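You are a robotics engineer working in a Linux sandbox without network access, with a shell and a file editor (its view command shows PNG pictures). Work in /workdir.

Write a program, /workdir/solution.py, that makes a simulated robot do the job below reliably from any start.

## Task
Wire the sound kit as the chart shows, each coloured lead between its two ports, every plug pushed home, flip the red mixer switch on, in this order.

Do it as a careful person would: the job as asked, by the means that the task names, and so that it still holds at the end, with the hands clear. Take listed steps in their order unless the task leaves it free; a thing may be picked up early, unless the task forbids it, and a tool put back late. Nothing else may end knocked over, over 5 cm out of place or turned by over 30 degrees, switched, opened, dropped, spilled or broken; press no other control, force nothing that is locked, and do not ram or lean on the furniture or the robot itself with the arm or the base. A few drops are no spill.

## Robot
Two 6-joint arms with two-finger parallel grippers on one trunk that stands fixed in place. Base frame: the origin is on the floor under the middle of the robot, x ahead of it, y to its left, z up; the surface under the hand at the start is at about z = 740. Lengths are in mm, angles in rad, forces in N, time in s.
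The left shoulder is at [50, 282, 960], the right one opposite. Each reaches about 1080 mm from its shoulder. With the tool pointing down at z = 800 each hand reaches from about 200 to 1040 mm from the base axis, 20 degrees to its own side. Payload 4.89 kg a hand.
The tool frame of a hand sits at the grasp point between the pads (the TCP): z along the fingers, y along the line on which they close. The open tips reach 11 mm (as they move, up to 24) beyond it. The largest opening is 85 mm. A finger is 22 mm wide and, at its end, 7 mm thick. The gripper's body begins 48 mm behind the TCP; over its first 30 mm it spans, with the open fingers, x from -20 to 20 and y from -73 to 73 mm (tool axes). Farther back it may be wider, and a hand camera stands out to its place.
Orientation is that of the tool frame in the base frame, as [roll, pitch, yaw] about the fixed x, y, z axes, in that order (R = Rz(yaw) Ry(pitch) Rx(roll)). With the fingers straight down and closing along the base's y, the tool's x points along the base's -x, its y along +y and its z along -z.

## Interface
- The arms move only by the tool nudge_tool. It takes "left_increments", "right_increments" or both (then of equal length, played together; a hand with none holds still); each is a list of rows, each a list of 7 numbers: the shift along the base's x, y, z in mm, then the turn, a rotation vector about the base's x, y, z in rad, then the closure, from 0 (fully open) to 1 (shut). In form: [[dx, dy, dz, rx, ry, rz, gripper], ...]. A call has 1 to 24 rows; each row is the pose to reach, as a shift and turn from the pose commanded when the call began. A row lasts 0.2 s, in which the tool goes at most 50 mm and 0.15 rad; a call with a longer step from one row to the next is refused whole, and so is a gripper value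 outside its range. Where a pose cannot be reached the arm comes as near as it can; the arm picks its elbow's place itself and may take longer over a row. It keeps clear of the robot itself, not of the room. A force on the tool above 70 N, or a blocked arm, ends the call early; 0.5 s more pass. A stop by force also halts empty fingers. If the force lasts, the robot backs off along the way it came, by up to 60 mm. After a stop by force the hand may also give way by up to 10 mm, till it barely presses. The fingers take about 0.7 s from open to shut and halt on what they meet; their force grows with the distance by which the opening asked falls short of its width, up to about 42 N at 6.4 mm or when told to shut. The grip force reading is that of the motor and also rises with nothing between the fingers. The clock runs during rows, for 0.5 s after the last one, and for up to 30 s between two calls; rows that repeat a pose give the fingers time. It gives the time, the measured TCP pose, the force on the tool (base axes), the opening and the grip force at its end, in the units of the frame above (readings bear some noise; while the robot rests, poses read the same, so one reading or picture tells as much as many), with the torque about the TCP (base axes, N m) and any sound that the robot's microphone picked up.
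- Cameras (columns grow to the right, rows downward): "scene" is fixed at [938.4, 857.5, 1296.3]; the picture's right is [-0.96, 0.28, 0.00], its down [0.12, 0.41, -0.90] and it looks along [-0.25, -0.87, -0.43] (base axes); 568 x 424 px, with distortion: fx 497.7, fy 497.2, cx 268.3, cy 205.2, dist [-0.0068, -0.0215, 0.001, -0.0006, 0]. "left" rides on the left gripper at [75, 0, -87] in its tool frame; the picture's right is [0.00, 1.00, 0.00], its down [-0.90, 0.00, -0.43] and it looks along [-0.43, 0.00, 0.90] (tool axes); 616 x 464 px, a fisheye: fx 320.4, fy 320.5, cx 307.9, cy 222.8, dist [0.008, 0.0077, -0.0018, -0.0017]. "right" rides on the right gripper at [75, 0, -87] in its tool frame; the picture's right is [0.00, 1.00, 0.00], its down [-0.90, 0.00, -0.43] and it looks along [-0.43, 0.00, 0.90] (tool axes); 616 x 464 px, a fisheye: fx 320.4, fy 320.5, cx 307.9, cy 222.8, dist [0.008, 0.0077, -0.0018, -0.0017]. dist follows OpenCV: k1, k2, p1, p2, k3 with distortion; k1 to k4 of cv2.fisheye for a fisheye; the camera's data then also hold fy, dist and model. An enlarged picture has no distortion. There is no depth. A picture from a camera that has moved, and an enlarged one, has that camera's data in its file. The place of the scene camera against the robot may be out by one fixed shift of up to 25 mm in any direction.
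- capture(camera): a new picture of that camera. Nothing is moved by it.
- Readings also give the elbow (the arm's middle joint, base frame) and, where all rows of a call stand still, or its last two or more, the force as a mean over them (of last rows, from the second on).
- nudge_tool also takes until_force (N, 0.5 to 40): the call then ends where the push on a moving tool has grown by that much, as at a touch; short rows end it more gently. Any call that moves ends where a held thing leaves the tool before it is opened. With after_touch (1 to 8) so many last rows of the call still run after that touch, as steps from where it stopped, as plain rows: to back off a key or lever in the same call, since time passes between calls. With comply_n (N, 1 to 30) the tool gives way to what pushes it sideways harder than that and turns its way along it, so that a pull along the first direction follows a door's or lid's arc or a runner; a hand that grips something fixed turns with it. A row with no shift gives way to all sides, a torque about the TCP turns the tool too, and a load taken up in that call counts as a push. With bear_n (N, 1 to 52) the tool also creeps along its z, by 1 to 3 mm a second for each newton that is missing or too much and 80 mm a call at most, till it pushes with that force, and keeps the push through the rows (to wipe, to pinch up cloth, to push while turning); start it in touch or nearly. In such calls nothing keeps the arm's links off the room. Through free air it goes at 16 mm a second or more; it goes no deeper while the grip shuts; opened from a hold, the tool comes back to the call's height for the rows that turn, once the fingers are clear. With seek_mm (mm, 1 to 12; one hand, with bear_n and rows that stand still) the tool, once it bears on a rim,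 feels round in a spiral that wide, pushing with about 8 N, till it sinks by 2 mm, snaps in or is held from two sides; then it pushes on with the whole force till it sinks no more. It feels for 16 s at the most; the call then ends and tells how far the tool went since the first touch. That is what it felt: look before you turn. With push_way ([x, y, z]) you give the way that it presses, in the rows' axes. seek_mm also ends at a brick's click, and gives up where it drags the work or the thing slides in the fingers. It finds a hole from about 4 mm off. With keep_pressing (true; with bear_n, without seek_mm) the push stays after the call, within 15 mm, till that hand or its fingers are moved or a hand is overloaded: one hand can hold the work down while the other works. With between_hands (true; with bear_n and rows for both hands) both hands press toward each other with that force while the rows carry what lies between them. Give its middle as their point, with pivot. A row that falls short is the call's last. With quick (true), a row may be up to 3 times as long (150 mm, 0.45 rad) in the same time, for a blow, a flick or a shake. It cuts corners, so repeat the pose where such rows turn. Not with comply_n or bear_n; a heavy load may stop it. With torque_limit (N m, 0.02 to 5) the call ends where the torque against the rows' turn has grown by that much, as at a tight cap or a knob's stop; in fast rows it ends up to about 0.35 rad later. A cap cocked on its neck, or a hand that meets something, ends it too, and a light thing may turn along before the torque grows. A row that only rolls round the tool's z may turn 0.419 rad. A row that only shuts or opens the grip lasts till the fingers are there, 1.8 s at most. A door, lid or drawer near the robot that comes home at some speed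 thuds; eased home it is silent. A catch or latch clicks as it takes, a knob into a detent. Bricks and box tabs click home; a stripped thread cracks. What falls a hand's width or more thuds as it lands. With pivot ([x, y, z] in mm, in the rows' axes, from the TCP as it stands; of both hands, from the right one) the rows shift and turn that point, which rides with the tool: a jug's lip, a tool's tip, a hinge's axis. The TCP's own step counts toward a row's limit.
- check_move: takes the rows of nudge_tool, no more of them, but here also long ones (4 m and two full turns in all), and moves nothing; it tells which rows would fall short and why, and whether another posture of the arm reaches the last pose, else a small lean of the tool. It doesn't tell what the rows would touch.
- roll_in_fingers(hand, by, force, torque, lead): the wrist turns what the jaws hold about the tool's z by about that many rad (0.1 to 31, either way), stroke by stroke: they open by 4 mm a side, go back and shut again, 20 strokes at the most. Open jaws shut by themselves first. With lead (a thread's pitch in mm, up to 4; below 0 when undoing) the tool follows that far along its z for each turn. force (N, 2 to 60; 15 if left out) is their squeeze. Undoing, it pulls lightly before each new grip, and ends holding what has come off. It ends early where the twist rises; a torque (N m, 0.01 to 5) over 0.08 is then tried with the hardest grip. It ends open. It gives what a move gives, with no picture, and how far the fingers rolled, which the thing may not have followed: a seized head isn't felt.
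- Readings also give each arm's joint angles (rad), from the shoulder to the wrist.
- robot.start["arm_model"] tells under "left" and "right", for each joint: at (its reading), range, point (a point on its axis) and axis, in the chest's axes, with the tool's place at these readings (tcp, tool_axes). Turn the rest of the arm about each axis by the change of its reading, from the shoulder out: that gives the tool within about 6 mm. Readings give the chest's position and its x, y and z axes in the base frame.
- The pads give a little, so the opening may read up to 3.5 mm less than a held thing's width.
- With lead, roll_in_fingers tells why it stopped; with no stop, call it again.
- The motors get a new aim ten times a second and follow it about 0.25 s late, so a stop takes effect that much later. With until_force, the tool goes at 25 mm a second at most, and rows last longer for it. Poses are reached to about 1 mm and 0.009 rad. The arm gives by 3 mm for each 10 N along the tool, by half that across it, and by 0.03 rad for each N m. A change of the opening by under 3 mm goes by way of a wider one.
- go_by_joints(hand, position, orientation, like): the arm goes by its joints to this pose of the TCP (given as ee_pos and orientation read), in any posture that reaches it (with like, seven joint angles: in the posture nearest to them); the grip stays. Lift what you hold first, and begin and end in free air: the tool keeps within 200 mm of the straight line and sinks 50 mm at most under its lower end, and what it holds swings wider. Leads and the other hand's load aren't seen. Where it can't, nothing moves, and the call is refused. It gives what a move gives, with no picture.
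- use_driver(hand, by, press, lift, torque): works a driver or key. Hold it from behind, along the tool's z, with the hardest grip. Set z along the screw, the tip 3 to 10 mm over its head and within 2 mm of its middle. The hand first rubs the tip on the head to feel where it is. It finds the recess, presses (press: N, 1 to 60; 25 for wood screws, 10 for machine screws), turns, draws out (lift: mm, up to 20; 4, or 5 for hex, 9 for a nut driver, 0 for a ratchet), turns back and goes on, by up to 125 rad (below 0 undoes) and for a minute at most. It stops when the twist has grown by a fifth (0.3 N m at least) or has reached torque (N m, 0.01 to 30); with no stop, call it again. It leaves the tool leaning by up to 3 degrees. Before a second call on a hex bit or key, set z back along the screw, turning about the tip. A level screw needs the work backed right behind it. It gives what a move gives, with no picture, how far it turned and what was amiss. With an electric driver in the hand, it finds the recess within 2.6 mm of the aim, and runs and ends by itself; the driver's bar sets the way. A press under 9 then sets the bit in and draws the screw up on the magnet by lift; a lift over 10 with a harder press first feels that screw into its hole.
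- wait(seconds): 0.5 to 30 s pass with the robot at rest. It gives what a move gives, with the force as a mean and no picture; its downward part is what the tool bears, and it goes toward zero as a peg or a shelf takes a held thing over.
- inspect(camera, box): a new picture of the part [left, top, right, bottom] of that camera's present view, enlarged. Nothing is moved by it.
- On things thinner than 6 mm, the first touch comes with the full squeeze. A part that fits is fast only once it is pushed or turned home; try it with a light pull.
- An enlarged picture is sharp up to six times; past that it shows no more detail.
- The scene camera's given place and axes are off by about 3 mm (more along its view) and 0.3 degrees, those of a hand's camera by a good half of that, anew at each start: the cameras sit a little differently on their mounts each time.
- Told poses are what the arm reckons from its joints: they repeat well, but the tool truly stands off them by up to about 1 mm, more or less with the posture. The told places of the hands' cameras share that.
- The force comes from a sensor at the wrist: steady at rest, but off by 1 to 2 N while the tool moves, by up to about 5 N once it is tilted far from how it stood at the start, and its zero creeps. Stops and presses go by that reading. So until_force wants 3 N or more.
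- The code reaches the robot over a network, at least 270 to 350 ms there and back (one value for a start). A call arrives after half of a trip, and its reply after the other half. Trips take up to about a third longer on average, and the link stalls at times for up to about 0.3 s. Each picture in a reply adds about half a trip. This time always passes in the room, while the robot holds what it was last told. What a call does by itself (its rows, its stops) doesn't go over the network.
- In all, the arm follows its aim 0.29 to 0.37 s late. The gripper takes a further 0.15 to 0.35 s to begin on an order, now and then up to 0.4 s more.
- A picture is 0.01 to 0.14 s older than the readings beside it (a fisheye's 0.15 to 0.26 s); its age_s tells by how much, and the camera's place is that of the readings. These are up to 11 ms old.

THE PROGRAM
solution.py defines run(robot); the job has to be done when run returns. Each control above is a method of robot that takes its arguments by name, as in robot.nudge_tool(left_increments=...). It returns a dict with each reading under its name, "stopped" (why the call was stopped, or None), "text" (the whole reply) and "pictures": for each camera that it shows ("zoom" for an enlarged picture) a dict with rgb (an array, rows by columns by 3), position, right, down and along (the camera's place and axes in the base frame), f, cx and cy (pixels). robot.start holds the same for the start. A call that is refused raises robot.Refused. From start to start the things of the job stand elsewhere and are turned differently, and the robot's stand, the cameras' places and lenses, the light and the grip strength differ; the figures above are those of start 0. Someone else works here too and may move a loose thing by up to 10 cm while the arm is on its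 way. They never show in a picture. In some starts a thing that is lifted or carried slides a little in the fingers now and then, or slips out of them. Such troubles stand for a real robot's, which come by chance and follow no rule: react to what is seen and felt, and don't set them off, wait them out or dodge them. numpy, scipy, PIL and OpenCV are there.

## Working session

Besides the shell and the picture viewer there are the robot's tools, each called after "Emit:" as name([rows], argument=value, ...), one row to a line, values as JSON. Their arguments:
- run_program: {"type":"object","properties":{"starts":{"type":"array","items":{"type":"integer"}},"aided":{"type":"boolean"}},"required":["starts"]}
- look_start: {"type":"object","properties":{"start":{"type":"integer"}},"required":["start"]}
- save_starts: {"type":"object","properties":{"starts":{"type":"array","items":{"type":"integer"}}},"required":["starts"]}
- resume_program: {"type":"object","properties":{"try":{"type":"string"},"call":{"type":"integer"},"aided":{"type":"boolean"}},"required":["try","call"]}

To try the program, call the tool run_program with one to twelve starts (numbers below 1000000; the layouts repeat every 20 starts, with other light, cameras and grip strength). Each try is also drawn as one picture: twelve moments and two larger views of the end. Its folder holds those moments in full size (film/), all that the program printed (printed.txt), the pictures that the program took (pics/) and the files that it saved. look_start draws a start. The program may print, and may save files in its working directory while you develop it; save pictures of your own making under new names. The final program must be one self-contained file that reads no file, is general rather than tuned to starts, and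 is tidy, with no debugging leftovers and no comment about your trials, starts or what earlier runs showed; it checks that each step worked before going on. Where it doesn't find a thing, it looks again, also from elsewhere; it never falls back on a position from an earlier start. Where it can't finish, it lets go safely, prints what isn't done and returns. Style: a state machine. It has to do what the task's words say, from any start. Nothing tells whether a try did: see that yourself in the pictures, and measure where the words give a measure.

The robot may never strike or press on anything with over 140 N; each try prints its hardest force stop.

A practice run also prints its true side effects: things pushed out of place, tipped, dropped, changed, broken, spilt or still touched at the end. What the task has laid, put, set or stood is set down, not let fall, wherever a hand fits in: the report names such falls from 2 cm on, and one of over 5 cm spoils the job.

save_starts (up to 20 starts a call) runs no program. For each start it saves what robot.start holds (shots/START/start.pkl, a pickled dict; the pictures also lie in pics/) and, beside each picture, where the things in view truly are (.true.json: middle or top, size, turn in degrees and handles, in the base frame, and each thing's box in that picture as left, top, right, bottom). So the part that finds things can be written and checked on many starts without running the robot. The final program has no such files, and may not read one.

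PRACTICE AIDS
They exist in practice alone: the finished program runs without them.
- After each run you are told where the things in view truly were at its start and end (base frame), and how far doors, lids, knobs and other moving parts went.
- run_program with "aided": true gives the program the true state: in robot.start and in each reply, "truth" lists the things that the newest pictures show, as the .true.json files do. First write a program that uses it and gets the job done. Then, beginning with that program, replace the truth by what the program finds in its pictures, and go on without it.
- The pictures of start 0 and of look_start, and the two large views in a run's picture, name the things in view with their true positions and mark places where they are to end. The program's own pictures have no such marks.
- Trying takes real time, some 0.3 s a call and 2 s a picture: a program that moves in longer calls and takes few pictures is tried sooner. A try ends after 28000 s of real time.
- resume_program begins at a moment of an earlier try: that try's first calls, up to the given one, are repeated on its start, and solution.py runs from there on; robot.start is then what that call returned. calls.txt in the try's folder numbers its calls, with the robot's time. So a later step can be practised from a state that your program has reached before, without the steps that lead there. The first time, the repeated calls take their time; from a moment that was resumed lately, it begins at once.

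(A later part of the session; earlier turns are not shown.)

View /workdir/tmp/m_scene_0.png

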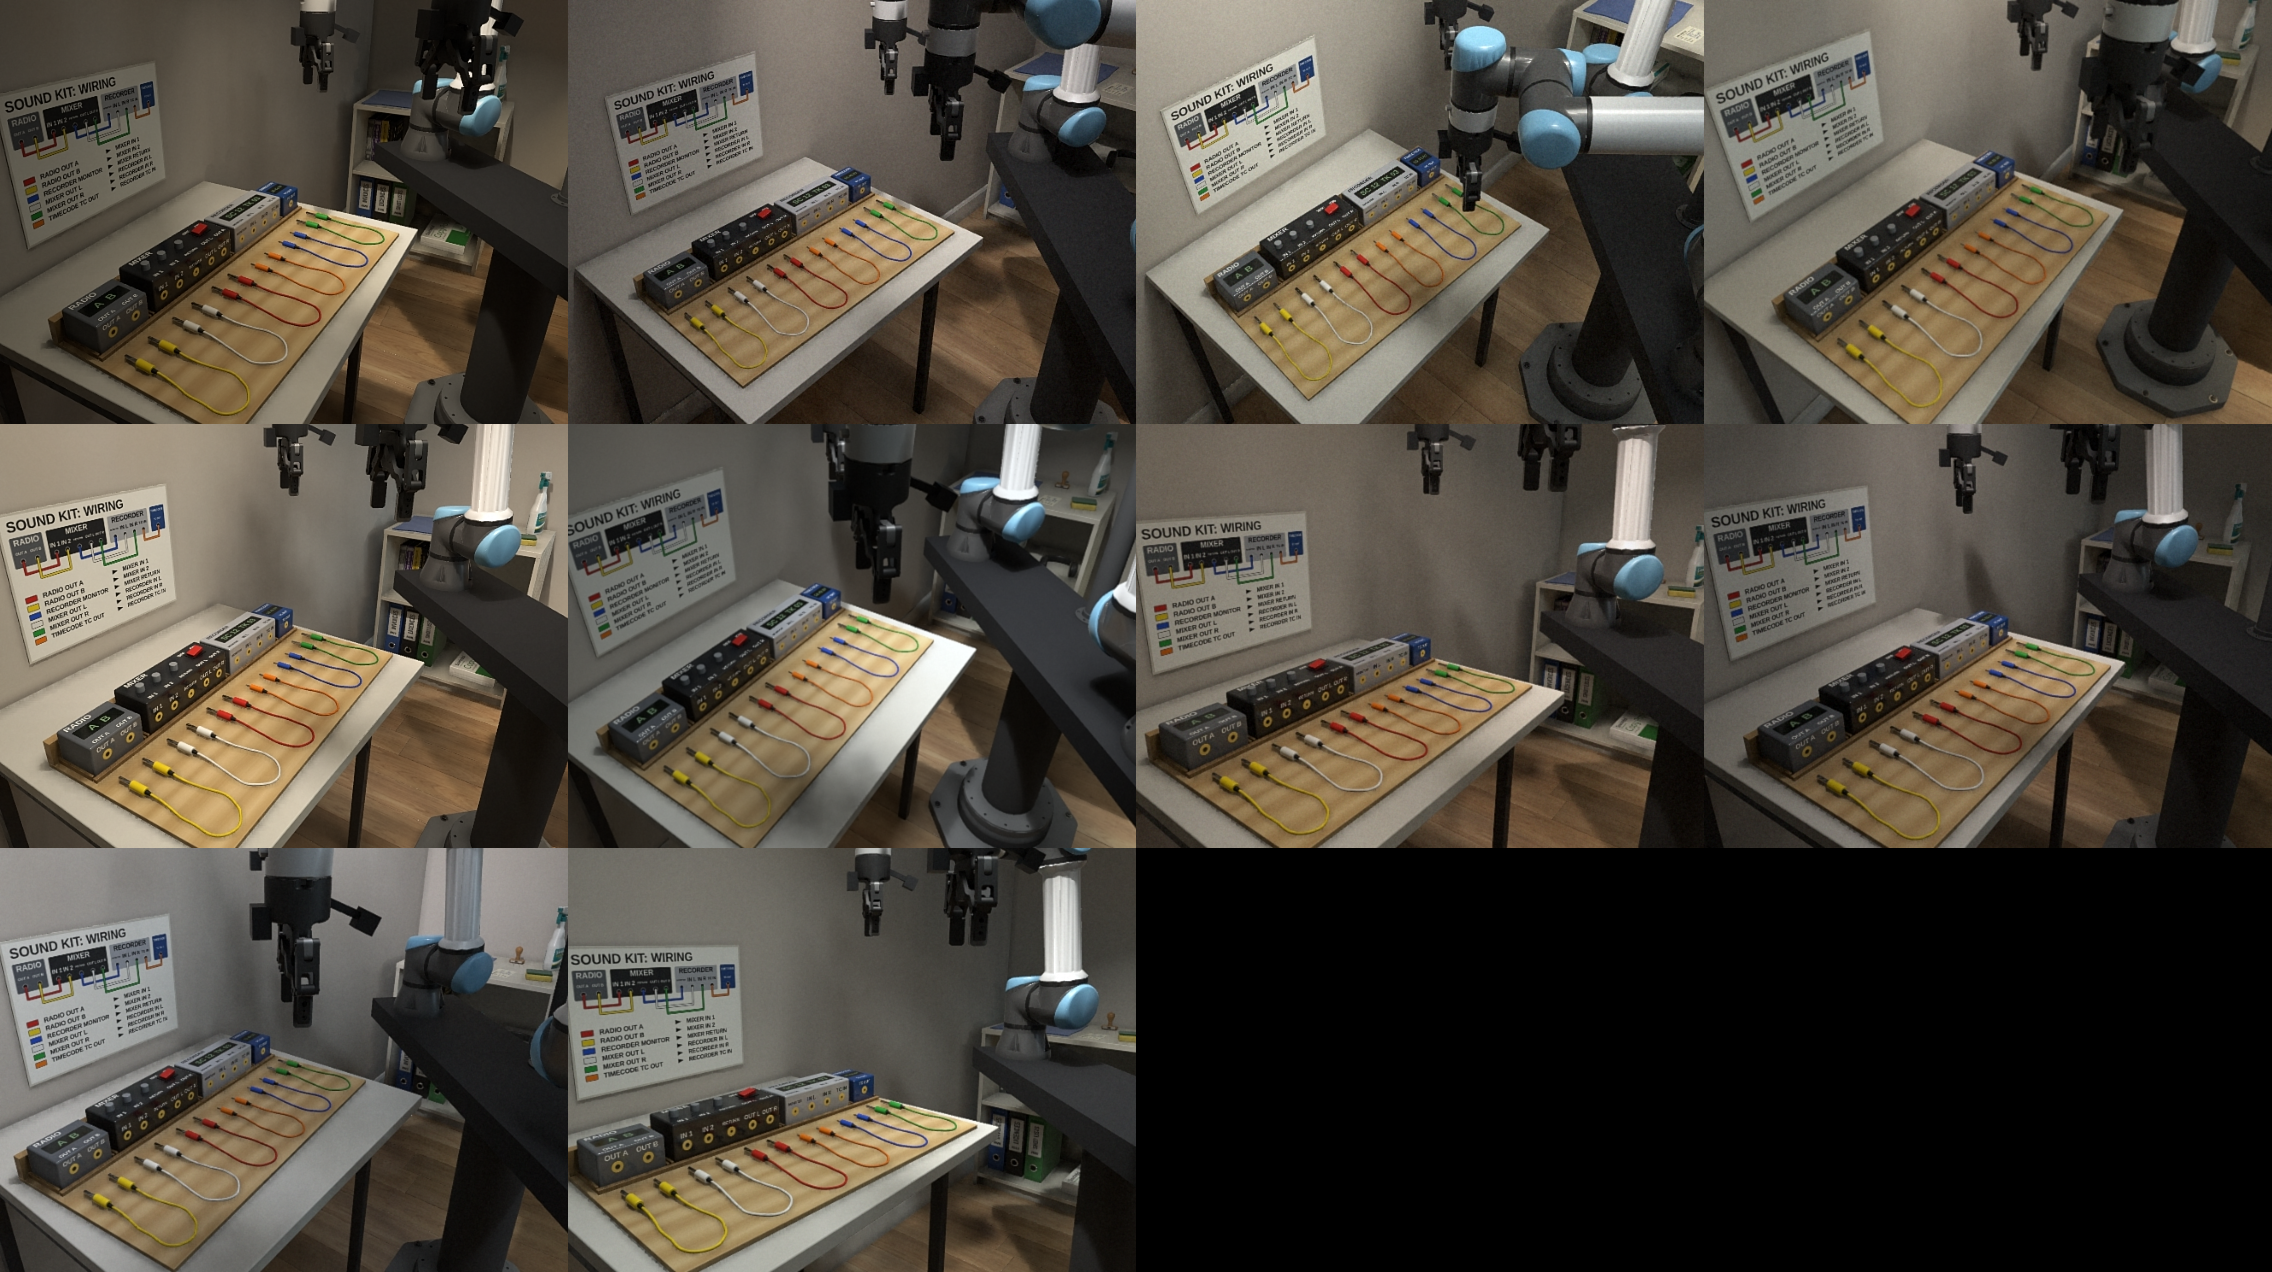

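View /workdir/tmp/m_scene_10.png

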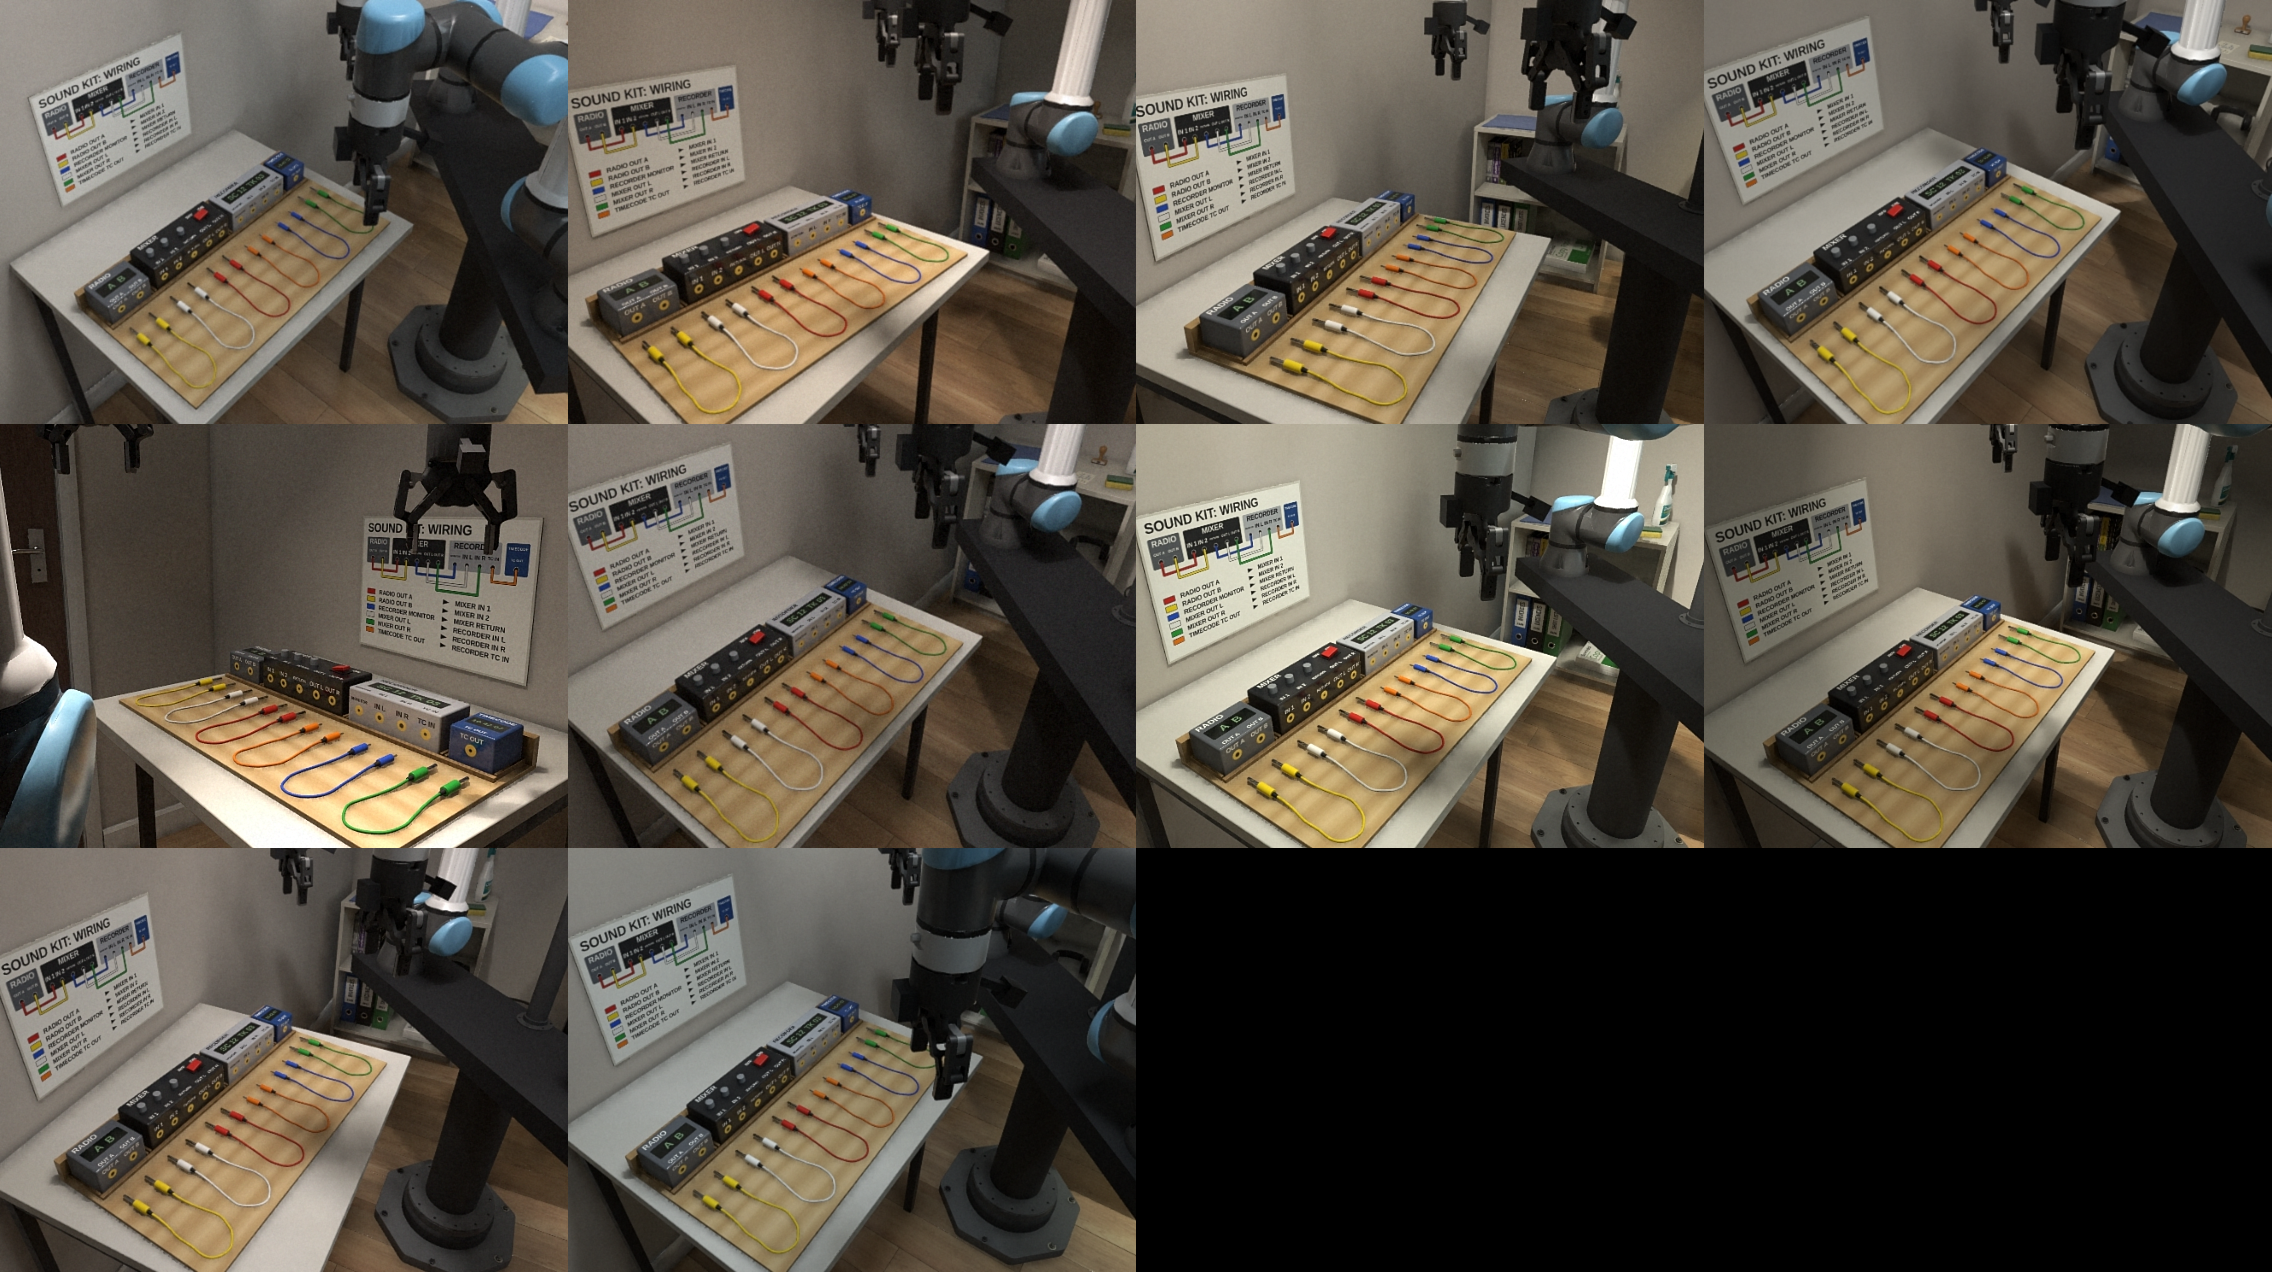

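View /workdir/tmp/m_right_0.png

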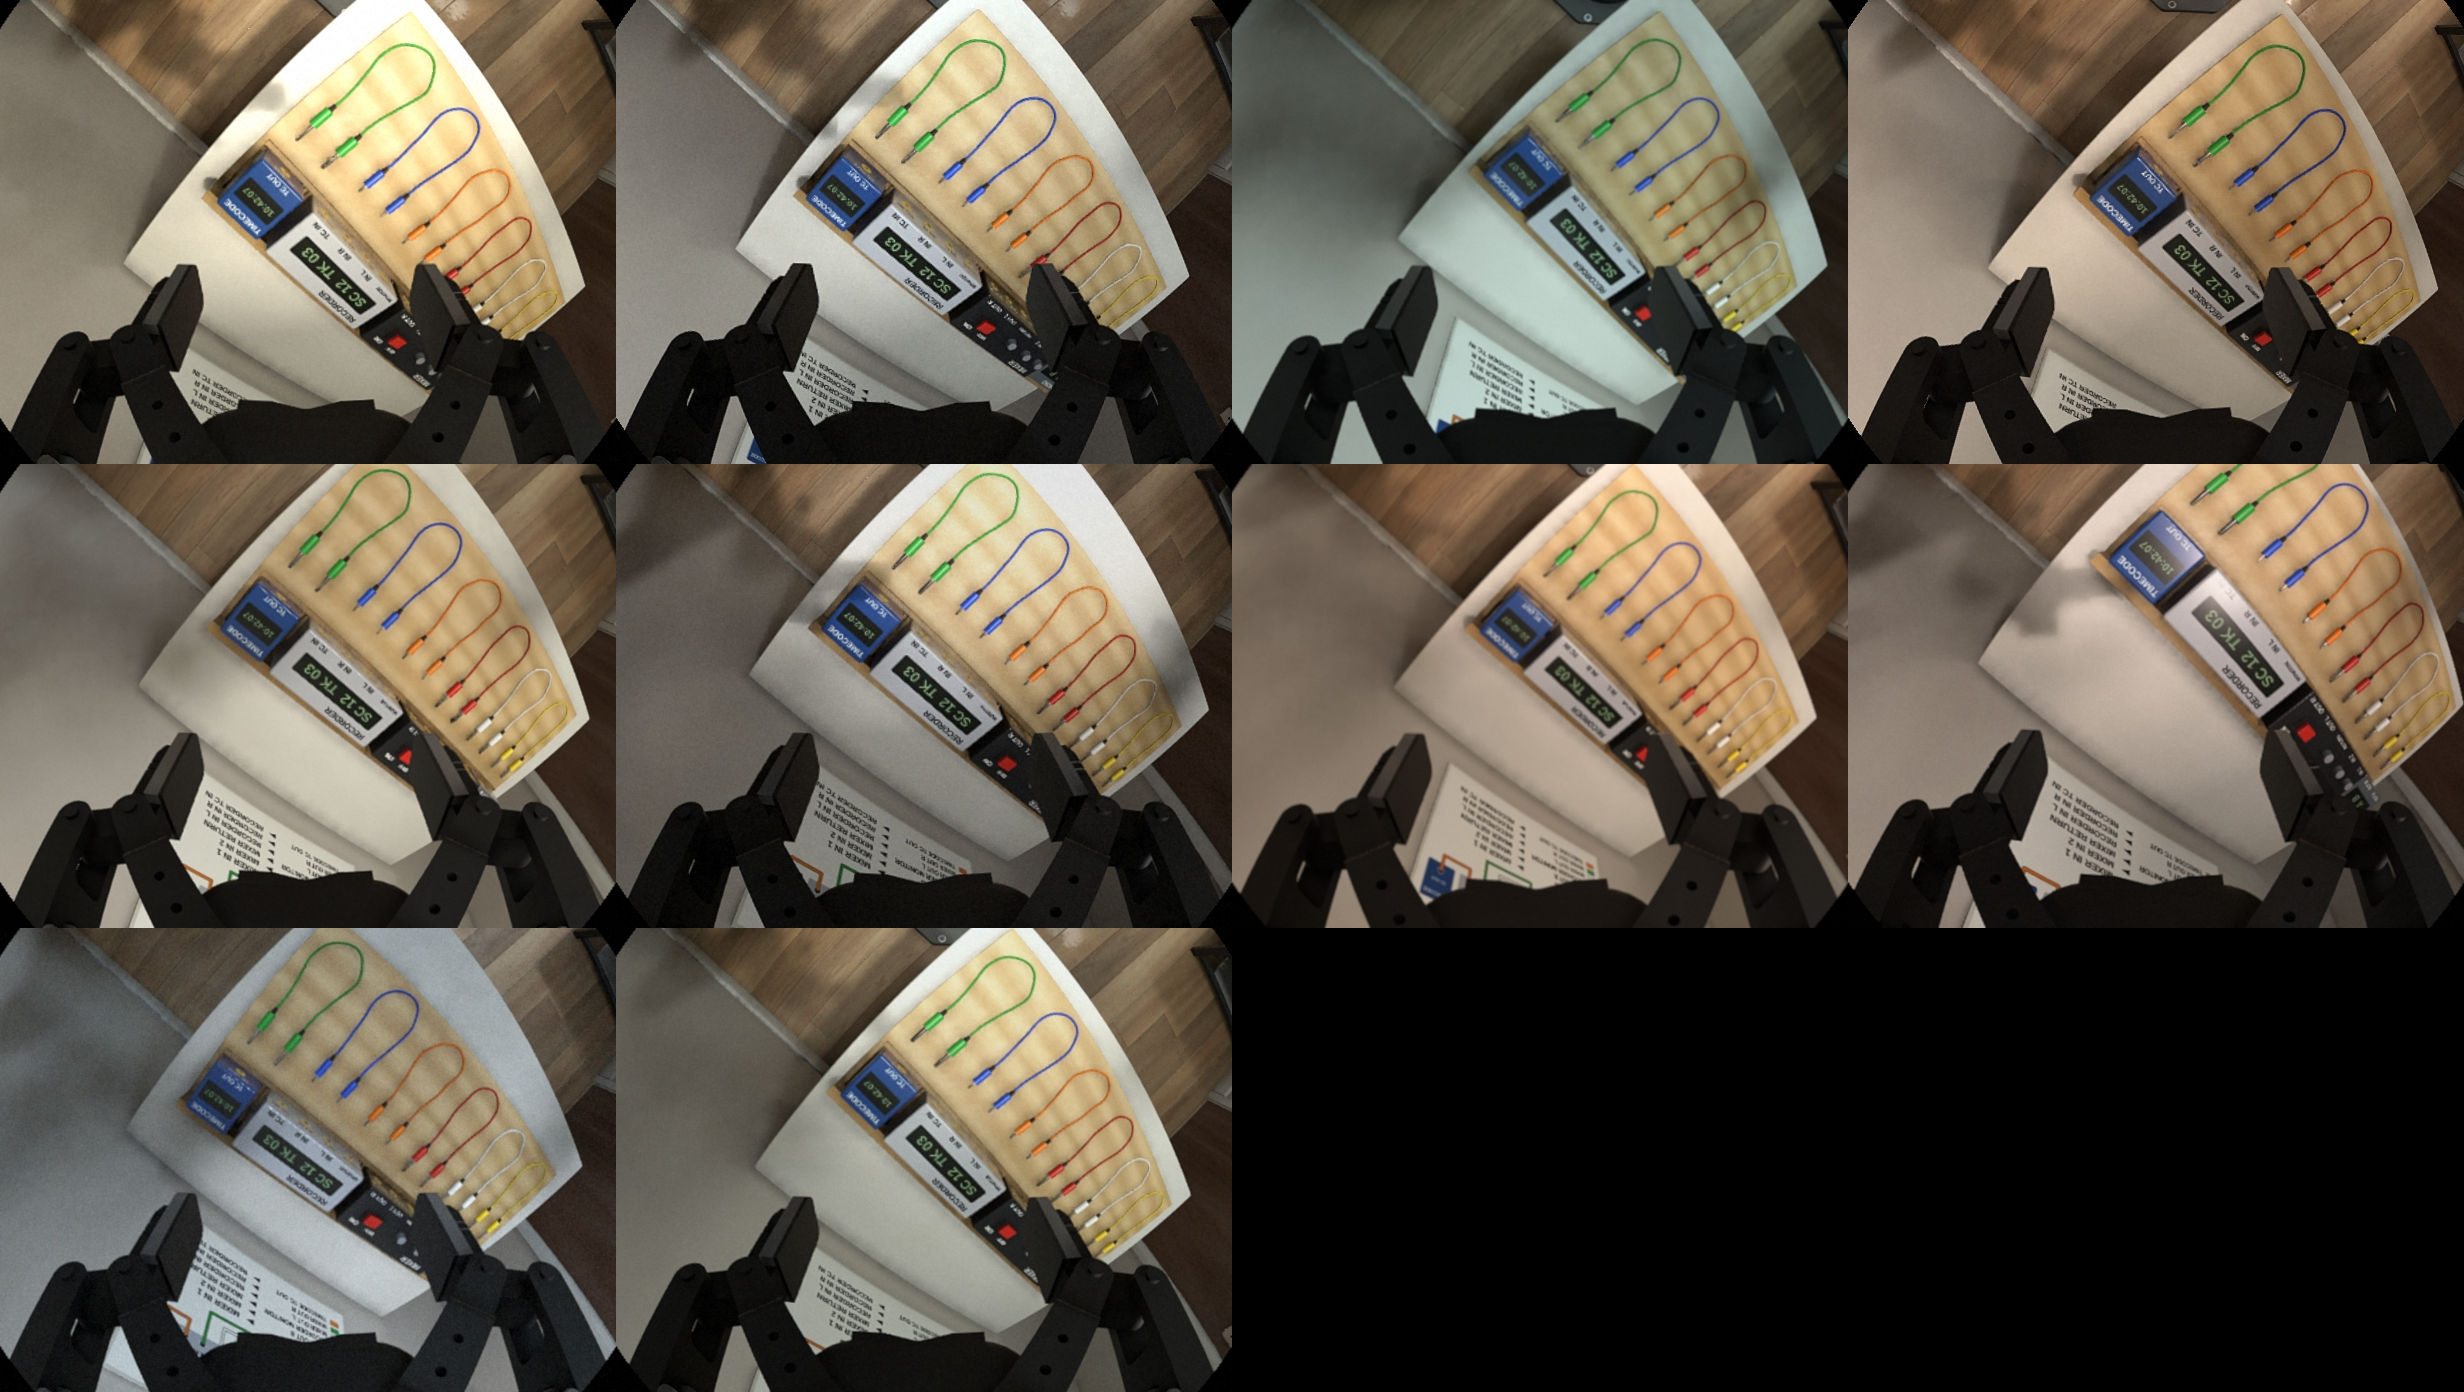

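```bash
cd /workdir; cat > tmp/tab.py <<'E'
import json,pickle,numpy as np
names=set()
for i in range(20):
    T={}
    for c in ['scene','left','right']:
        for t in json.load(open(f'shots/{i}/pics/000_{c}.true.json'))['things']:
            T[(t['name'],tuple(t['centre']))]=t; names.add(t['name'])
    d=pickle.load(open(f'shots/{i}/start.pkl','rb'))
    P=[t for t in T.values() if 'plug' in t['name']]
    yel=sorted([t for t in P if 'yellow' in t['name']],key=lambda t:-t['centre'][0])
    gr=sorted([t for t in P if 'green' in t['name']],key=lambda t:t['centre'][0])
    a=np.array(yel[0]['centre']);b=np.array(gr[0]['centre'])
    u=(b-a)/np.linalg.norm(b-a); v=np.array([-u[1],u[0],0])
    print(i,a,b,'ang %.1f'%np.degrees(np.arctan2(-u[1],-u[0])),'len %.0f'%np.linalg.norm(b-a),d['left_ee_pos'],d['right_ee_pos'],d['left_orientation'],d['right_orientation'])
    print('    ',[(t['name'][:3],round((np.array(t['centre'])-a)@u),round((np.array(t['centre'])-a)@v),t['yaw']) for t in sorted(P,key=lambda t:(np.array(t['centre'])-a)@u)])
print(names)
E
python3 tmp/tab.py; python3 -c "
import cv2,scipy,numpy,PIL;print(cv2.__version__,scipy.__version__,numpy.__version__,PIL.__version__)"; python3 -c "import matplotlib; print(matplotlib.__version__)"
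```

```text
0 [962. 229. 756.] [ 507. -179.  756.] ang 41.9 len 611 [499.8, 252.4, 1147.0] [527.0, -191.1, 1084.5] [-3.14, -0.002, 3.14] [-3.141, 0.0, 3.141]
     [('yel', 0, 0, -138.0), ('yel', 51, 0, -138.0), ('whi', 111, 0, -138.0), ('whi', 163, 0, -138.0), ('red', 223, 0, -138.0), ('red', 275, 0, -138.0), ('blu', 447, -8, -138.0), ('blu', 500, -7, -138.0), ('gre', 559, 1, -138.0), ('gre', 611, 0, -138.0)]
1 [956. 220. 756.] [ 519. -209.  756.] ang 44.5 len 612 [494.4, 263.5, 1178.9] [535.3, -166.4, 1116.2] [3.142, 0.0, -3.142] [-3.142, 0.0, -3.141]
     [('yel', 0, 0, -136.0), ('yel', 52, 0, -136.0), ('whi', 112, 0, -136.0), ('whi', 164, 0, -136.0), ('red', 224, 0, -136.0), ('red', 276, 0, -136.0), ('blu', 448, -9, -136.0), ('blu', 501, -8, -136.0), ('gre', 560, 0, -136.0), ('gre', 612, 0, -136.0)]
2 [939. 224. 756.] [ 478. -178.  756.] ang 41.1 len 612 [525.0, 195.1, 1109.0] [513.4, -225.3, 1135.3] [3.141, -0.002, 3.14] [3.141, 0.0, -3.142]
     [('yel', 0, 0, -139.0), ('yel', 52, 0, -139.0), ('whi', 112, 1, -139.0), ('whi', 164, 1, -139.0), ('red', 224, 0, -139.0), ('red', 276, 0, -139.0), ('blu', 448, -8, -139.0), ('blu', 500, -8, -139.0), ('gre', 560, 0, -139.0), ('gre', 612, 0, -139.0)]
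3 [984. 335. 756.] [528. -72. 756.] ang 41.8 len 611 [585.5, 377.4, 1146.9] [548.5, -113.6, 1087.6] [3.141, 0.0, -3.141] [3.141, -0.002, -3.141]
     [('yel', 0, 0, -138.0), ('yel', 52, 1, -138.0), ('whi', 112, 1, -138.0), ('whi', 164, 0, -138.0), ('red', 224, 0, -138.0), ('red', 276, 0, -138.0), ('blu', 447, -8, -138.0), ('blu', 500, -8, -138.0), ('gre', 560, 0, -138.0), ('gre', 611, 0, -138.0)]
4 [929. 236. 756.] [ 520. -219.  756.] ang 48.0 len 612 [529.3, 185.3, 1163.9] [588.4, -216.7, 1129.1] [-3.14, -0.002, 3.14] [3.142, -0.003, 3.14]
     [('yel', 0, 0, -132.0), ('yel', 52, -1, -132.0), ('whi', 112, 0, -132.0), ('whi', 164, 0, -132.0), ('red', 224, -1, -132.0), ('red', 275, 0, -132.0), ('blu', 448, -8, -132.0), ('blu', 499, -8, -132.0), ('gre', 560, 1, -132.0), ('gre', 612, 0, -132.0)]
5 [904. 277. 756.] [ 476. -161.  756.] ang 45.7 len 612 [590.5, 347.8, 1155.1] [542.1, -141.9, 1128.1] [3.138, -0.002, 3.137] [-3.141, 0.0, 3.141]
     [('yel', 0, 0, -134.0), ('yel', 52, 0, -134.0), ('whi', 112, 0, -134.0), ('whi', 165, 0, -134.0), ('red', 225, 0, -134.0), ('red', 277, 0, -134.0), ('blu', 448, -8, -134.0), ('blu', 500, -8, -134.0), ('gre', 560, 1, -134.0), ('gre', 612, 0, -134.0)]
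6 [944. 224. 756.] [ 517. -214.  756.] ang 45.7 len 612 [500.1, 252.7, 1184.5] [565.1, -246.7, 1170.3] [-3.14, 0.0, 3.14] [-3.141, 0.002, -3.141]
     [('yel', 0, 0, -134.0), ('yel', 52, 0, -134.0), ('whi', 112, 0, -134.0), ('whi', 164, 1, -134.0), ('red', 224, 1, -134.0), ('red', 276, 1, -134.0), ('blu', 448, -8, -134.0), ('blu', 500, -7, -134.0), ('gre', 560, 0, -134.0), ('gre', 612, 0, -134.0)]
7 [903. 293. 756.] [ 462. -132.  756.] ang 43.9 len 612 [510.7, 231.3, 1176.2] [610.2, -200.4, 1089.9] [3.141, 0.0, -3.141] [-3.142, 0.0, -3.141]
     [('yel', 0, 0, -136.0), ('yel', 52, 0, -136.0), ('whi', 112, 1, -136.0), ('whi', 164, 0, -136.0), ('red', 224, 1, -136.0), ('red', 277, 0, -136.0), ('blu', 448, -8, -136.0), ('blu', 500, -8, -136.0), ('gre', 560, 0, -136.0), ('gre', 612, 0, -136.0)]
8 [897. 284. 756.] [ 501. -183.  756.] ang 49.7 len 612 [595.0, 383.2, 1111.9] [548.0, -116.4, 1148.9] [-3.142, 0.0, -3.142] [3.14, 0.0, -3.14]
     [('yel', 0, 0, -130.0), ('yel', 52, -1, -130.0), ('whi', 112, -1, -130.0), ('whi', 164, 0, -130.0), ('red', 224, 0, -130.0), ('red', 276, -1, -130.0), ('blu', 448, -8, -130.0), ('blu', 500, -8, -130.0), ('gre', 560, 0, -130.0), ('gre', 612, 0, -130.0)]
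9 [947. 293. 756.] [ 494. -119.  756.] ang 42.3 len 612 [474.0, 298.9, 1126.5] [545.8, -127.7, 1144.9] [3.141, -0.002, -3.141] [3.141, 0.0, 3.141]
     [('yel', 0, 0, -138.0), ('yel', 52, 0, -138.0), ('whi', 113, 0, -138.0), ('whi', 164, 0, -138.0), ('red', 224, 0, -138.0), ('red', 276, 0, -138.0), ('blu', 448, -8, -138.0), ('blu', 500, -7, -138.0), ('gre', 560, 0, -138.0), ('gre', 612, 0, -138.0)]
10 [937. 392. 756.] [512. -48. 756.] ang 46.0 len 612 [533.8, 476.6, 1188.8] [471.1, -56.2, 1122.9] [-3.141, 0.002, -3.141] [-3.142, 0.0, 3.141]
     [('yel', 0, 0, -134.0), ('yel', 52, 0, -134.0), ('whi', 112, 0, -134.0), ('whi', 164, 0, -134.0), ('red', 223, 0, -134.0), ('red', 276, 1, -134.0), ('blu', 448, -8, -134.0), ('blu', 500, -8, -134.0), ('gre', 560, 0, -134.0), ('gre', 612, 0, -134.0)]
11 [964. 216. 756.] [ 500. -183.  756.] ang 40.7 len 612 [525.6, 194.5, 1149.2] [511.2, -229.6, 1146.8] [3.141, 0.0, -3.142] [-3.141, 0.0, 3.141]
     [('yel', 0, 0, -139.0), ('yel', 52, 0, -139.0), ('whi', 112, 0, -139.0), ('whi', 165, 0, -139.0), ('red', 224, 0, -139.0), ('red', 276, 0, -139.0), ('blu', 448, -8, -139.0), ('blu', 501, -8, -139.0), ('gre', 560, 0, -139.0), ('gre', 612, 0, -139.0)]
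12 [949. 212. 756.] [ 526. -230.  756.] ang 46.3 len 612 [588.4, 298.9, 1137.0] [512.9, -226.5, 1124.0] [-3.141, 0.0, 3.142] [3.142, 0.0, 3.14]
     [('yel', 0, 0, -134.0), ('yel', 51, 0, -134.0), ('whi', 112, 0, -134.0), ('whi', 163, 0, -134.0), ('red', 224, 0, -134.0), ('red', 275, 0, -134.0), ('blu', 448, -8, -134.0), ('blu', 500, -7, -134.0), ('gre', 559, 0, -134.0), ('gre', 612, 0, -134.0)]
13 [910. 300. 756.] [ 472. -127.  756.] ang 44.3 len 612 [516.5, 301.9, 1186.7] [540.1, -151.8, 1107.0] [3.141, 0.0, 3.141] [3.141, 0.0, 3.141]
     [('yel', 0, 0, -136.0), ('yel', 52, -1, -136.0), ('whi', 112, -1, -136.0), ('whi', 164, -1, -136.0), ('red', 224, -1, -136.0), ('red', 277, 0, -136.0), ('blu', 448, -8, -136.0), ('blu', 500, -8, -136.0), ('gre', 560, 0, -136.0), ('gre', 612, 0, -136.0)]
14 [953. 366. 756.] [540. -86. 756.] ang 47.6 len 612 [515.0, 391.4, 1183.5] [557.0, -62.8, 1081.5] [3.14, 0.0, -3.141] [3.14, 0.0, 3.141]
     [('yel', 0, 0, -132.0), ('yel', 52, 0, -132.0), ('whi', 113, 0, -132.0), ('whi', 164, 0, -132.0), ('red', 224, 0, -132.0), ('red', 276, 0, -132.0), ('blu', 448, -7, -132.0), ('blu', 500, -8, -132.0), ('gre', 561, 0, -132.0), ('gre', 612, 0, -132.0)]
15 [904. 310. 756.] [ 474. -125.  756.] ang 45.3 len 612 [508.4, 235.2, 1174.7] [522.4, -202.6, 1109.2] [-3.14, -0.002, 3.14] [3.142, 0.0, 3.141]
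     [('yel', 0, 0, -135.0), ('yel', 52, 0, -135.0), ('whi', 112, 1, -135.0), ('whi', 164, 0, -135.0), ('red', 223, 0, -135.0), ('red', 275, 1, -135.0), ('blu', 448, -8, -135.0), ('blu', 500, -8, -135.0), ('gre', 559, 0, -135.0), ('gre', 612, 0, -135.0)]
16 [960. 306. 756.] [ 517. -116.  756.] ang 43.6 len 612 [621.8, 298.4, 1080.3] [465.4, -93.9, 1185.6] [3.14, 0.0, 3.138] [-3.141, 0.002, -3.141]
     [('yel', 0, 0, -136.0), ('yel', 52, -1, -136.0), ('whi', 112, 0, -136.0), ('whi', 164, 0, -136.0), ('red', 224, 0, -136.0), ('red', 276, 0, -136.0), ('blu', 448, -8, -136.0), ('blu', 500, -8, -136.0), ('gre', 560, -1, -136.0), ('gre', 612, 0, -136.0)]
17 [946. 237. 756.] [ 506. -188.  756.] ang 44.0 len 612 [587.9, 223.2, 1132.7] [549.6, -262.2, 1169.9] [3.142, 0.0, 3.141] [-3.142, 0.0, -3.141]
     [('yel', 0, 0, -136.0), ('yel', 52, 0, -136.0), ('whi', 112, 0, -136.0), ('whi', 164, 0, -136.0), ('red', 223, 0, -136.0), ('red', 277, 0, -136.0), ('blu', 448, -9, -136.0), ('blu', 499, -8, -136.0), ('gre', 560, 0, -136.0), ('gre', 612, 0, -136.0)]
18 [963. 212. 756.] [ 478. -161.  756.] ang 37.6 len 612 [526.8, 191.4, 1144.5] [508.6, -235.5, 1119.7] [-3.141, 0.0, 3.142] [3.142, 0.0, -3.142]
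     [('yel', 0, 0, -142.0), ('yel', 52, 0, -142.0), ('whi', 113, 0, -142.0), ('whi', 164, 0, -142.0), ('red', 224, 1, -142.0), ('red', 275, 0, -142.0), ('blu', 448, -8, -142.0), ('blu', 500, -7, -142.0), ('gre', 560, 0, -142.0), ('gre', 612, 0, -142.0)]
19 [918. 352. 756.] [495. -90. 756.] ang 46.3 len 612 [584.7, 465.7, 1120.6] [468.0, -76.3, 1133.5] [3.142, 0.0, -3.14] [-3.141, 0.0, -3.141]
     [('yel', 0, 0, -134.0), ('yel', 52, 0, -134.0), ('whi', 112, 0, -134.0), ('whi', 164, 1, -134.0), ('red', 224, 0, -134.0), ('red', 277, 0, -134.0), ('blu', 448, -7, -134.0), ('blu', 500, -7, -134.0), ('gre', 560, 0, -134.0), ('gre', 612, 0, -134.0)]
{'green plug', 'yellow lead', 'blue lead', 'red plug', 'yellow plug', 'orange lead', 'white plug', 'white lead', 'green lead', 'red lead', 'blue plug'}
4.12.0 1.16.1 2.3.5 12.3.0Traceback (most recent call last):
  File "<string>", line 1, in <module>
    import matplotlib; print(matplotlib.__version__)
    ^^^^^^^^^^^^^^^^^
ModuleNotFoundError: No module named 'matplotlib'
```

Emit:
look_start(start=14)

```text
clock: 0.0
left_ee_pos: [515.0, 391.4, 1183.5]
left_orientation: [3.14, 0.0, -3.141]
left_wrist_force: [0.0, 0.0, 0.0]
left_torque: [0.0, 0.0, 0.0]
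left_grip_width: 85.2
left_gripper_force: 0.1
left_joint angles: [-0.236, -0.127, 0.0, 1.585, 1.459, 1.573, -0.236]
left_elbow: [9.0, 400.8, 1382.1]
right_ee_pos: [557.0, -62.8, 1081.5]
right_orientation: [3.14, 0.0, 3.141]
right_wrist_force: [0.0, 0.0, 0.0]
right_torque: [0.0, 0.0, 0.0]
right_grip_width: 85.2
right_gripper_force: 0.0
right_joint angles: [0.401, 0.257, 0.0, 1.435, 1.693, 1.569, 0.401]
right_elbow: [157.0, -371.1, 1370.9]
chest position: [0.1, -0.1, 960.1]
chest axes: [[1.0, 0.0, 0.0], [0.0, 1.0, 0.0], [0.0, 0.0, 1.0]]
pictures: runs/002_start14/pics/000_scene.png, runs/002_start14/pics/000_right.png, runs/002_start14/pics/000_left.png
```

View /workdir/runs/002_start14/pics/000_scene.png

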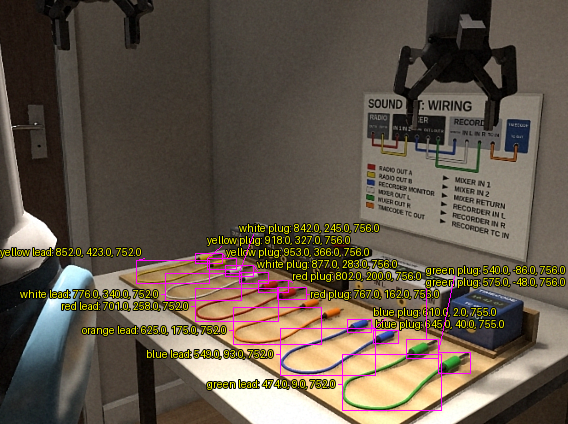

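```bash
cd /workdir; cat > lib0.py <<'E'
import numpy as np, cv2, pickle, time
from scipy.spatial.transform import Rotation as Rot
Z=np.array([0,0,1.])
def rpy(o): return Rot.from_euler('xyz',o).as_matrix()
def tool_R(yaw,tilt=0.,side=0.):
    """fingers down, camera behind; yaw = the way ahead; tilt leans the fingers ahead"""
    return Rot.from_euler('z',yaw).as_matrix()@Rot.from_euler('x',side).as_matrix()@Rot.from_euler('y',-tilt).as_matrix()@np.diag([-1.,1,-1])
class Arm:
    def __init__(s,robot,name):
        s.r=robot;s.n=name
        s.p=np.array(robot.start[name+'_ee_pos'],float);s.R=rpy(robot.start[name+'_orientation']);s.g=1-robot.start[name+'_grip_width']/85.
        s.g=float(np.clip(s.g,0,1)); s.last=robot.start
    def rows(s,p,R,g,step=45,rs=0.14):
        d=p-s.p; w=Rot.from_matrix(R@s.R.T).as_rotvec()
        n=int(max(1,np.ceil(np.linalg.norm(d)/step),np.ceil(np.linalg.norm(w)/rs)))
        return [[*(d*k/n),*(w*k/n),g] for k in range(1,n+1)]
    def go(s,p=None,R=None,g=None,step=45,hold=1,**kw):
        p=s.p if p is None else np.array(p,float); R=s.R if R is None else R; g=s.g if g is None else g
        rows=s.rows(p,R,g,step); rows+= [rows[-1]]*hold
        assert len(rows)<=24,len(rows)
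        rows=[[float(x) for x in r] for r in rows]
        r=s.r.nudge_tool(**{s.n+'_increments':rows},**kw)
        s.p,s.R,s.g=p,R,g; s.last=r
        if r['stopped']:
            print('STOPPED',r['stopped'])
            s.p=np.array(r[s.n+'_ee_pos'],float); s.R=rpy(r[s.n+'_orientation'])
        return r
def save(name,obj): pickle.dump(obj,open(name+'.pkl','wb'))
E
cat > solution.py <<'E'
import numpy as np, cv2, pickle, time
from scipy.spatial.transform import Rotation as Rot
E
cat lib0.py > solution.py; cat >> solution.py <<'E'
def run(robot):
    T=robot.start['truth']; print(T)
    L=Arm(robot,'left'); Rr=Arm(robot,'right')
    r=robot.inspect(camera='scene',box=[0,55,180,255]); print(r['text']); print(r.keys(), r['pictures'].keys())
    a=np.array([962,229,749.]); yaw=np.radians(41.9-90)
    n=np.array([np.cos(yaw),np.sin(yaw),0]); u=np.array([n[1],-n[0],0])
    def K(uu,nn,zz): return a+uu*u+nn*n+zz*Z
    Rr.go([400,-450,1100])
    out=[]
    for uu in [60,200,320,450,580]:
        r=L.go(K(uu,-30,130),tool_R(yaw,np.radians(20)))
        print(r['text']); print(r['pictures'].keys()); out.append(r)
        r=robot.inspect(camera='left',box=[208,130,408,280]); out.append(r)
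    for uu in [580,450,320,200,60]:
        r=L.go(K(uu,0,60),tool_R(yaw,np.radians(25)))
        print(r['text']); out.append(r)
        r=robot.inspect(camera='left',box=[208,130,408,280]); out.append(r)
    r=L.go(K(300,-30,200),tool_R(yaw,np.radians(25)));out.append(r)
    r=L.go(K(300,-30,300),tool_R(yaw,np.radians(70)));out.append(r)
    save('out',out)
E
```

```text
(no output)
```

Emit:
run_program(starts=[0], aided=true)

```text
start 0: the program ran to its end; ended at 33 s after 24 calls; force stops 0; side effects: none; picture: runs/003_start0/film.png
truly, at the start (base frame, mm): red lead middle [701.0, 147.0, 752.0]; red plug middle [796.0, 80.0, 756.0], turned -138.0 degrees; red plug middle [757.0, 45.0, 756.0], turned -138.0 degrees; yellow lead middle [867.0, 297.0, 752.0]; yellow plug middle [962.0, 229.0, 756.0], turned -138.0 degrees; yellow plug middle [924.0, 195.0, 756.0], turned -138.0 degrees; blue lead middle [534.0, -2.0, 752.0]; blue plug middle [624.0, -64.0, 755.0], turned -138.0 degrees; blue plug middle [585.0, -99.0, 755.0], turned -138.0 degrees; white lead middle [784.0, 222.0, 752.0]; white plug middle [879.0, 155.0, 756.0], turned -138.0 degrees; white plug middle [841.0, 120.0, 756.0], turned -138.0 degrees; green lead middle [451.0, -78.0, 752.0]; green plug middle [546.0, -145.0, 756.0], turned -138.0 degrees; green plug middle [507.0, -179.0, 756.0], turned -138.0 degrees; orange lead middle [617.0, 72.0, 752.0]
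truly, at the end (base frame, mm): red lead middle [701.0, 147.0, 752.0]; red plug middle [796.0, 80.0, 756.0], turned -138.0 degrees; red plug middle [757.0, 45.0, 756.0], turned -138.0 degrees; yellow lead middle [867.0, 297.0, 752.0]; yellow plug middle [962.0, 229.0, 756.0], turned -138.0 degrees; yellow plug middle [924.0, 195.0, 756.0], turned -138.0 degrees; blue lead middle [534.0, -2.0, 752.0]; blue plug middle [624.0, -64.0, 755.0], turned -138.0 degrees; blue plug middle [585.0, -99.0, 755.0], turned -138.0 degrees; white lead middle [784.0, 222.0, 752.0]; white plug middle [879.0, 155.0, 756.0], turned -138.0 degrees; white plug middle [841.0, 120.0, 756.0], turned -138.0 degrees; green lead middle [451.0, -78.0, 752.0]; green plug middle [546.0, -145.0, 756.0], turned -138.0 degrees; green plug middle [507.0, -179.0, 756.0], turned -138.0 degrees; orange lead middle [617.0, 72.0, 752.0]
eft joints allow a turn about the tool's z of: [2.618, -3.316]
chest position: [-0.1, 0.1, 960.0]
chest axes: [[1.0, 0.0001, 0.0], [-0.0001, 1.0, 0.0], [0.0, 0.0, 1.0]]
clock: 22.8
left_ee_pos: [724.1, 15.0, 809.1]
left_orientation: [-3.14, 0.435, 2.302]
left_wrist_force: [-0.4, -0.6, 1.2]
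left_torque: [0.17, 0.03, 0.06]
left_grip_width: 85.1
left_gripper_force: 0.1
left_joint angles: [0.305, 0.766, 0.0, 1.58, 2.726, 1.354, -0.492]
left_elbow: [339.0, 325.0, 1266.1]
right_ee_pos: [399.7, -449.5, 1100.3]
right_orientation: [-3.141, 0.0, 3.141]
right_wrist_force: [-0.1, -0.6, 0.0]
right_torque: [0.09, -0.02, 0.01]
right_grip_width: 85.1
right_gripper_force: 0.1
right_joint angles: [-0.49, -0.433, 0.0, 2.012, 1.58, 1.571, -0.49]
right_elbow: [-94.0, -330.0, 1345.9]
left joints allow a turn about the tool's z of: [2.443, -3.491]
chest position: [-0.1, 0.1, 960.0]
chest axes: [[1.0, 0.0001, 0.0001], [-0.0001, 1.0, 0.0], [-0.0001, 0.0, 1.0]]
clock: 25.0
left_ee_pos: [812.6, 95.4, 808.7]
left_orientation: [-3.14, 0.435, 2.302]
left_wrist_force: [-1.3, 0.1, 1.1]
left_torque: [0.03, -0.09, 0.06]
left_grip_width: 85.1
left_gripper_force: 0.1
left_joint angles: [0.164, 0.845, 0.0, 1.408, 2.601, 1.304, -0.63]
left_elbow: [373.0, 360.9, 1242.0]
right_ee_pos: [399.6, -449.5, 1100.2]
right_orientation: [-3.141, 0.0, 3.141]
right_wrist_force: [0.2, -0.2, -0.4]
right_torque: [0.03, 0.0, 0.0]
right_grip_width: 85.1
right_gripper_force: 0.2
right_joint angles: [-0.49, -0.433, 0.0, 2.012, 1.58, 1.571, -0.49]
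right_elbow: [-94.0, -330.0, 1345.9]
left joints allow a turn about the tool's z of: [2.443, -3.665]
chest position: [-0.1, 0.1, 960.0]
chest axes: [[1.0, 0.0001, 0.0], [-0.0001, 1.0, 0.0001], [0.0, -0.0001, 1.0]]
clock: 27.5
left_ee_pos: [917.4, 188.8, 809.4]
left_orientation: [-3.14, 0.435, 2.302]
left_wrist_force: [-0.6, -0.2, 1.2]
left_torque: [0.1, 0.0, 0.03]
left_grip_width: 85.1
left_gripper_force: 0.0
left_joint angles: [0.026, 0.997, 0.0, 1.087, 2.391, 1.258, -0.764]
left_elbow: [416.1, 403.9, 1190.9]
right_ee_pos: [399.7, -449.5, 1100.2]
right_orientation: [-3.141, 0.0, 3.141]
right_wrist_force: [0.0, -0.1, 0.1]
right_torque: [0.01, 0.0, -0.01]
right_grip_width: 85.1
right_gripper_force: 0.0
right_joint angles: [-0.49, -0.433, 0.0, 2.012, 1.58, 1.571, -0.49]
right_elbow: [-94.0, -330.0, 1345.9]
left joints allow a turn about the tool's z of: [2.269, -3.665]
chest position: [-0.1, 0.1, 960.0]
chest axes: [[1.0, 0.0001, 0.0], [-0.0001, 1.0, 0.0], [0.0, 0.0, 1.0]]
```

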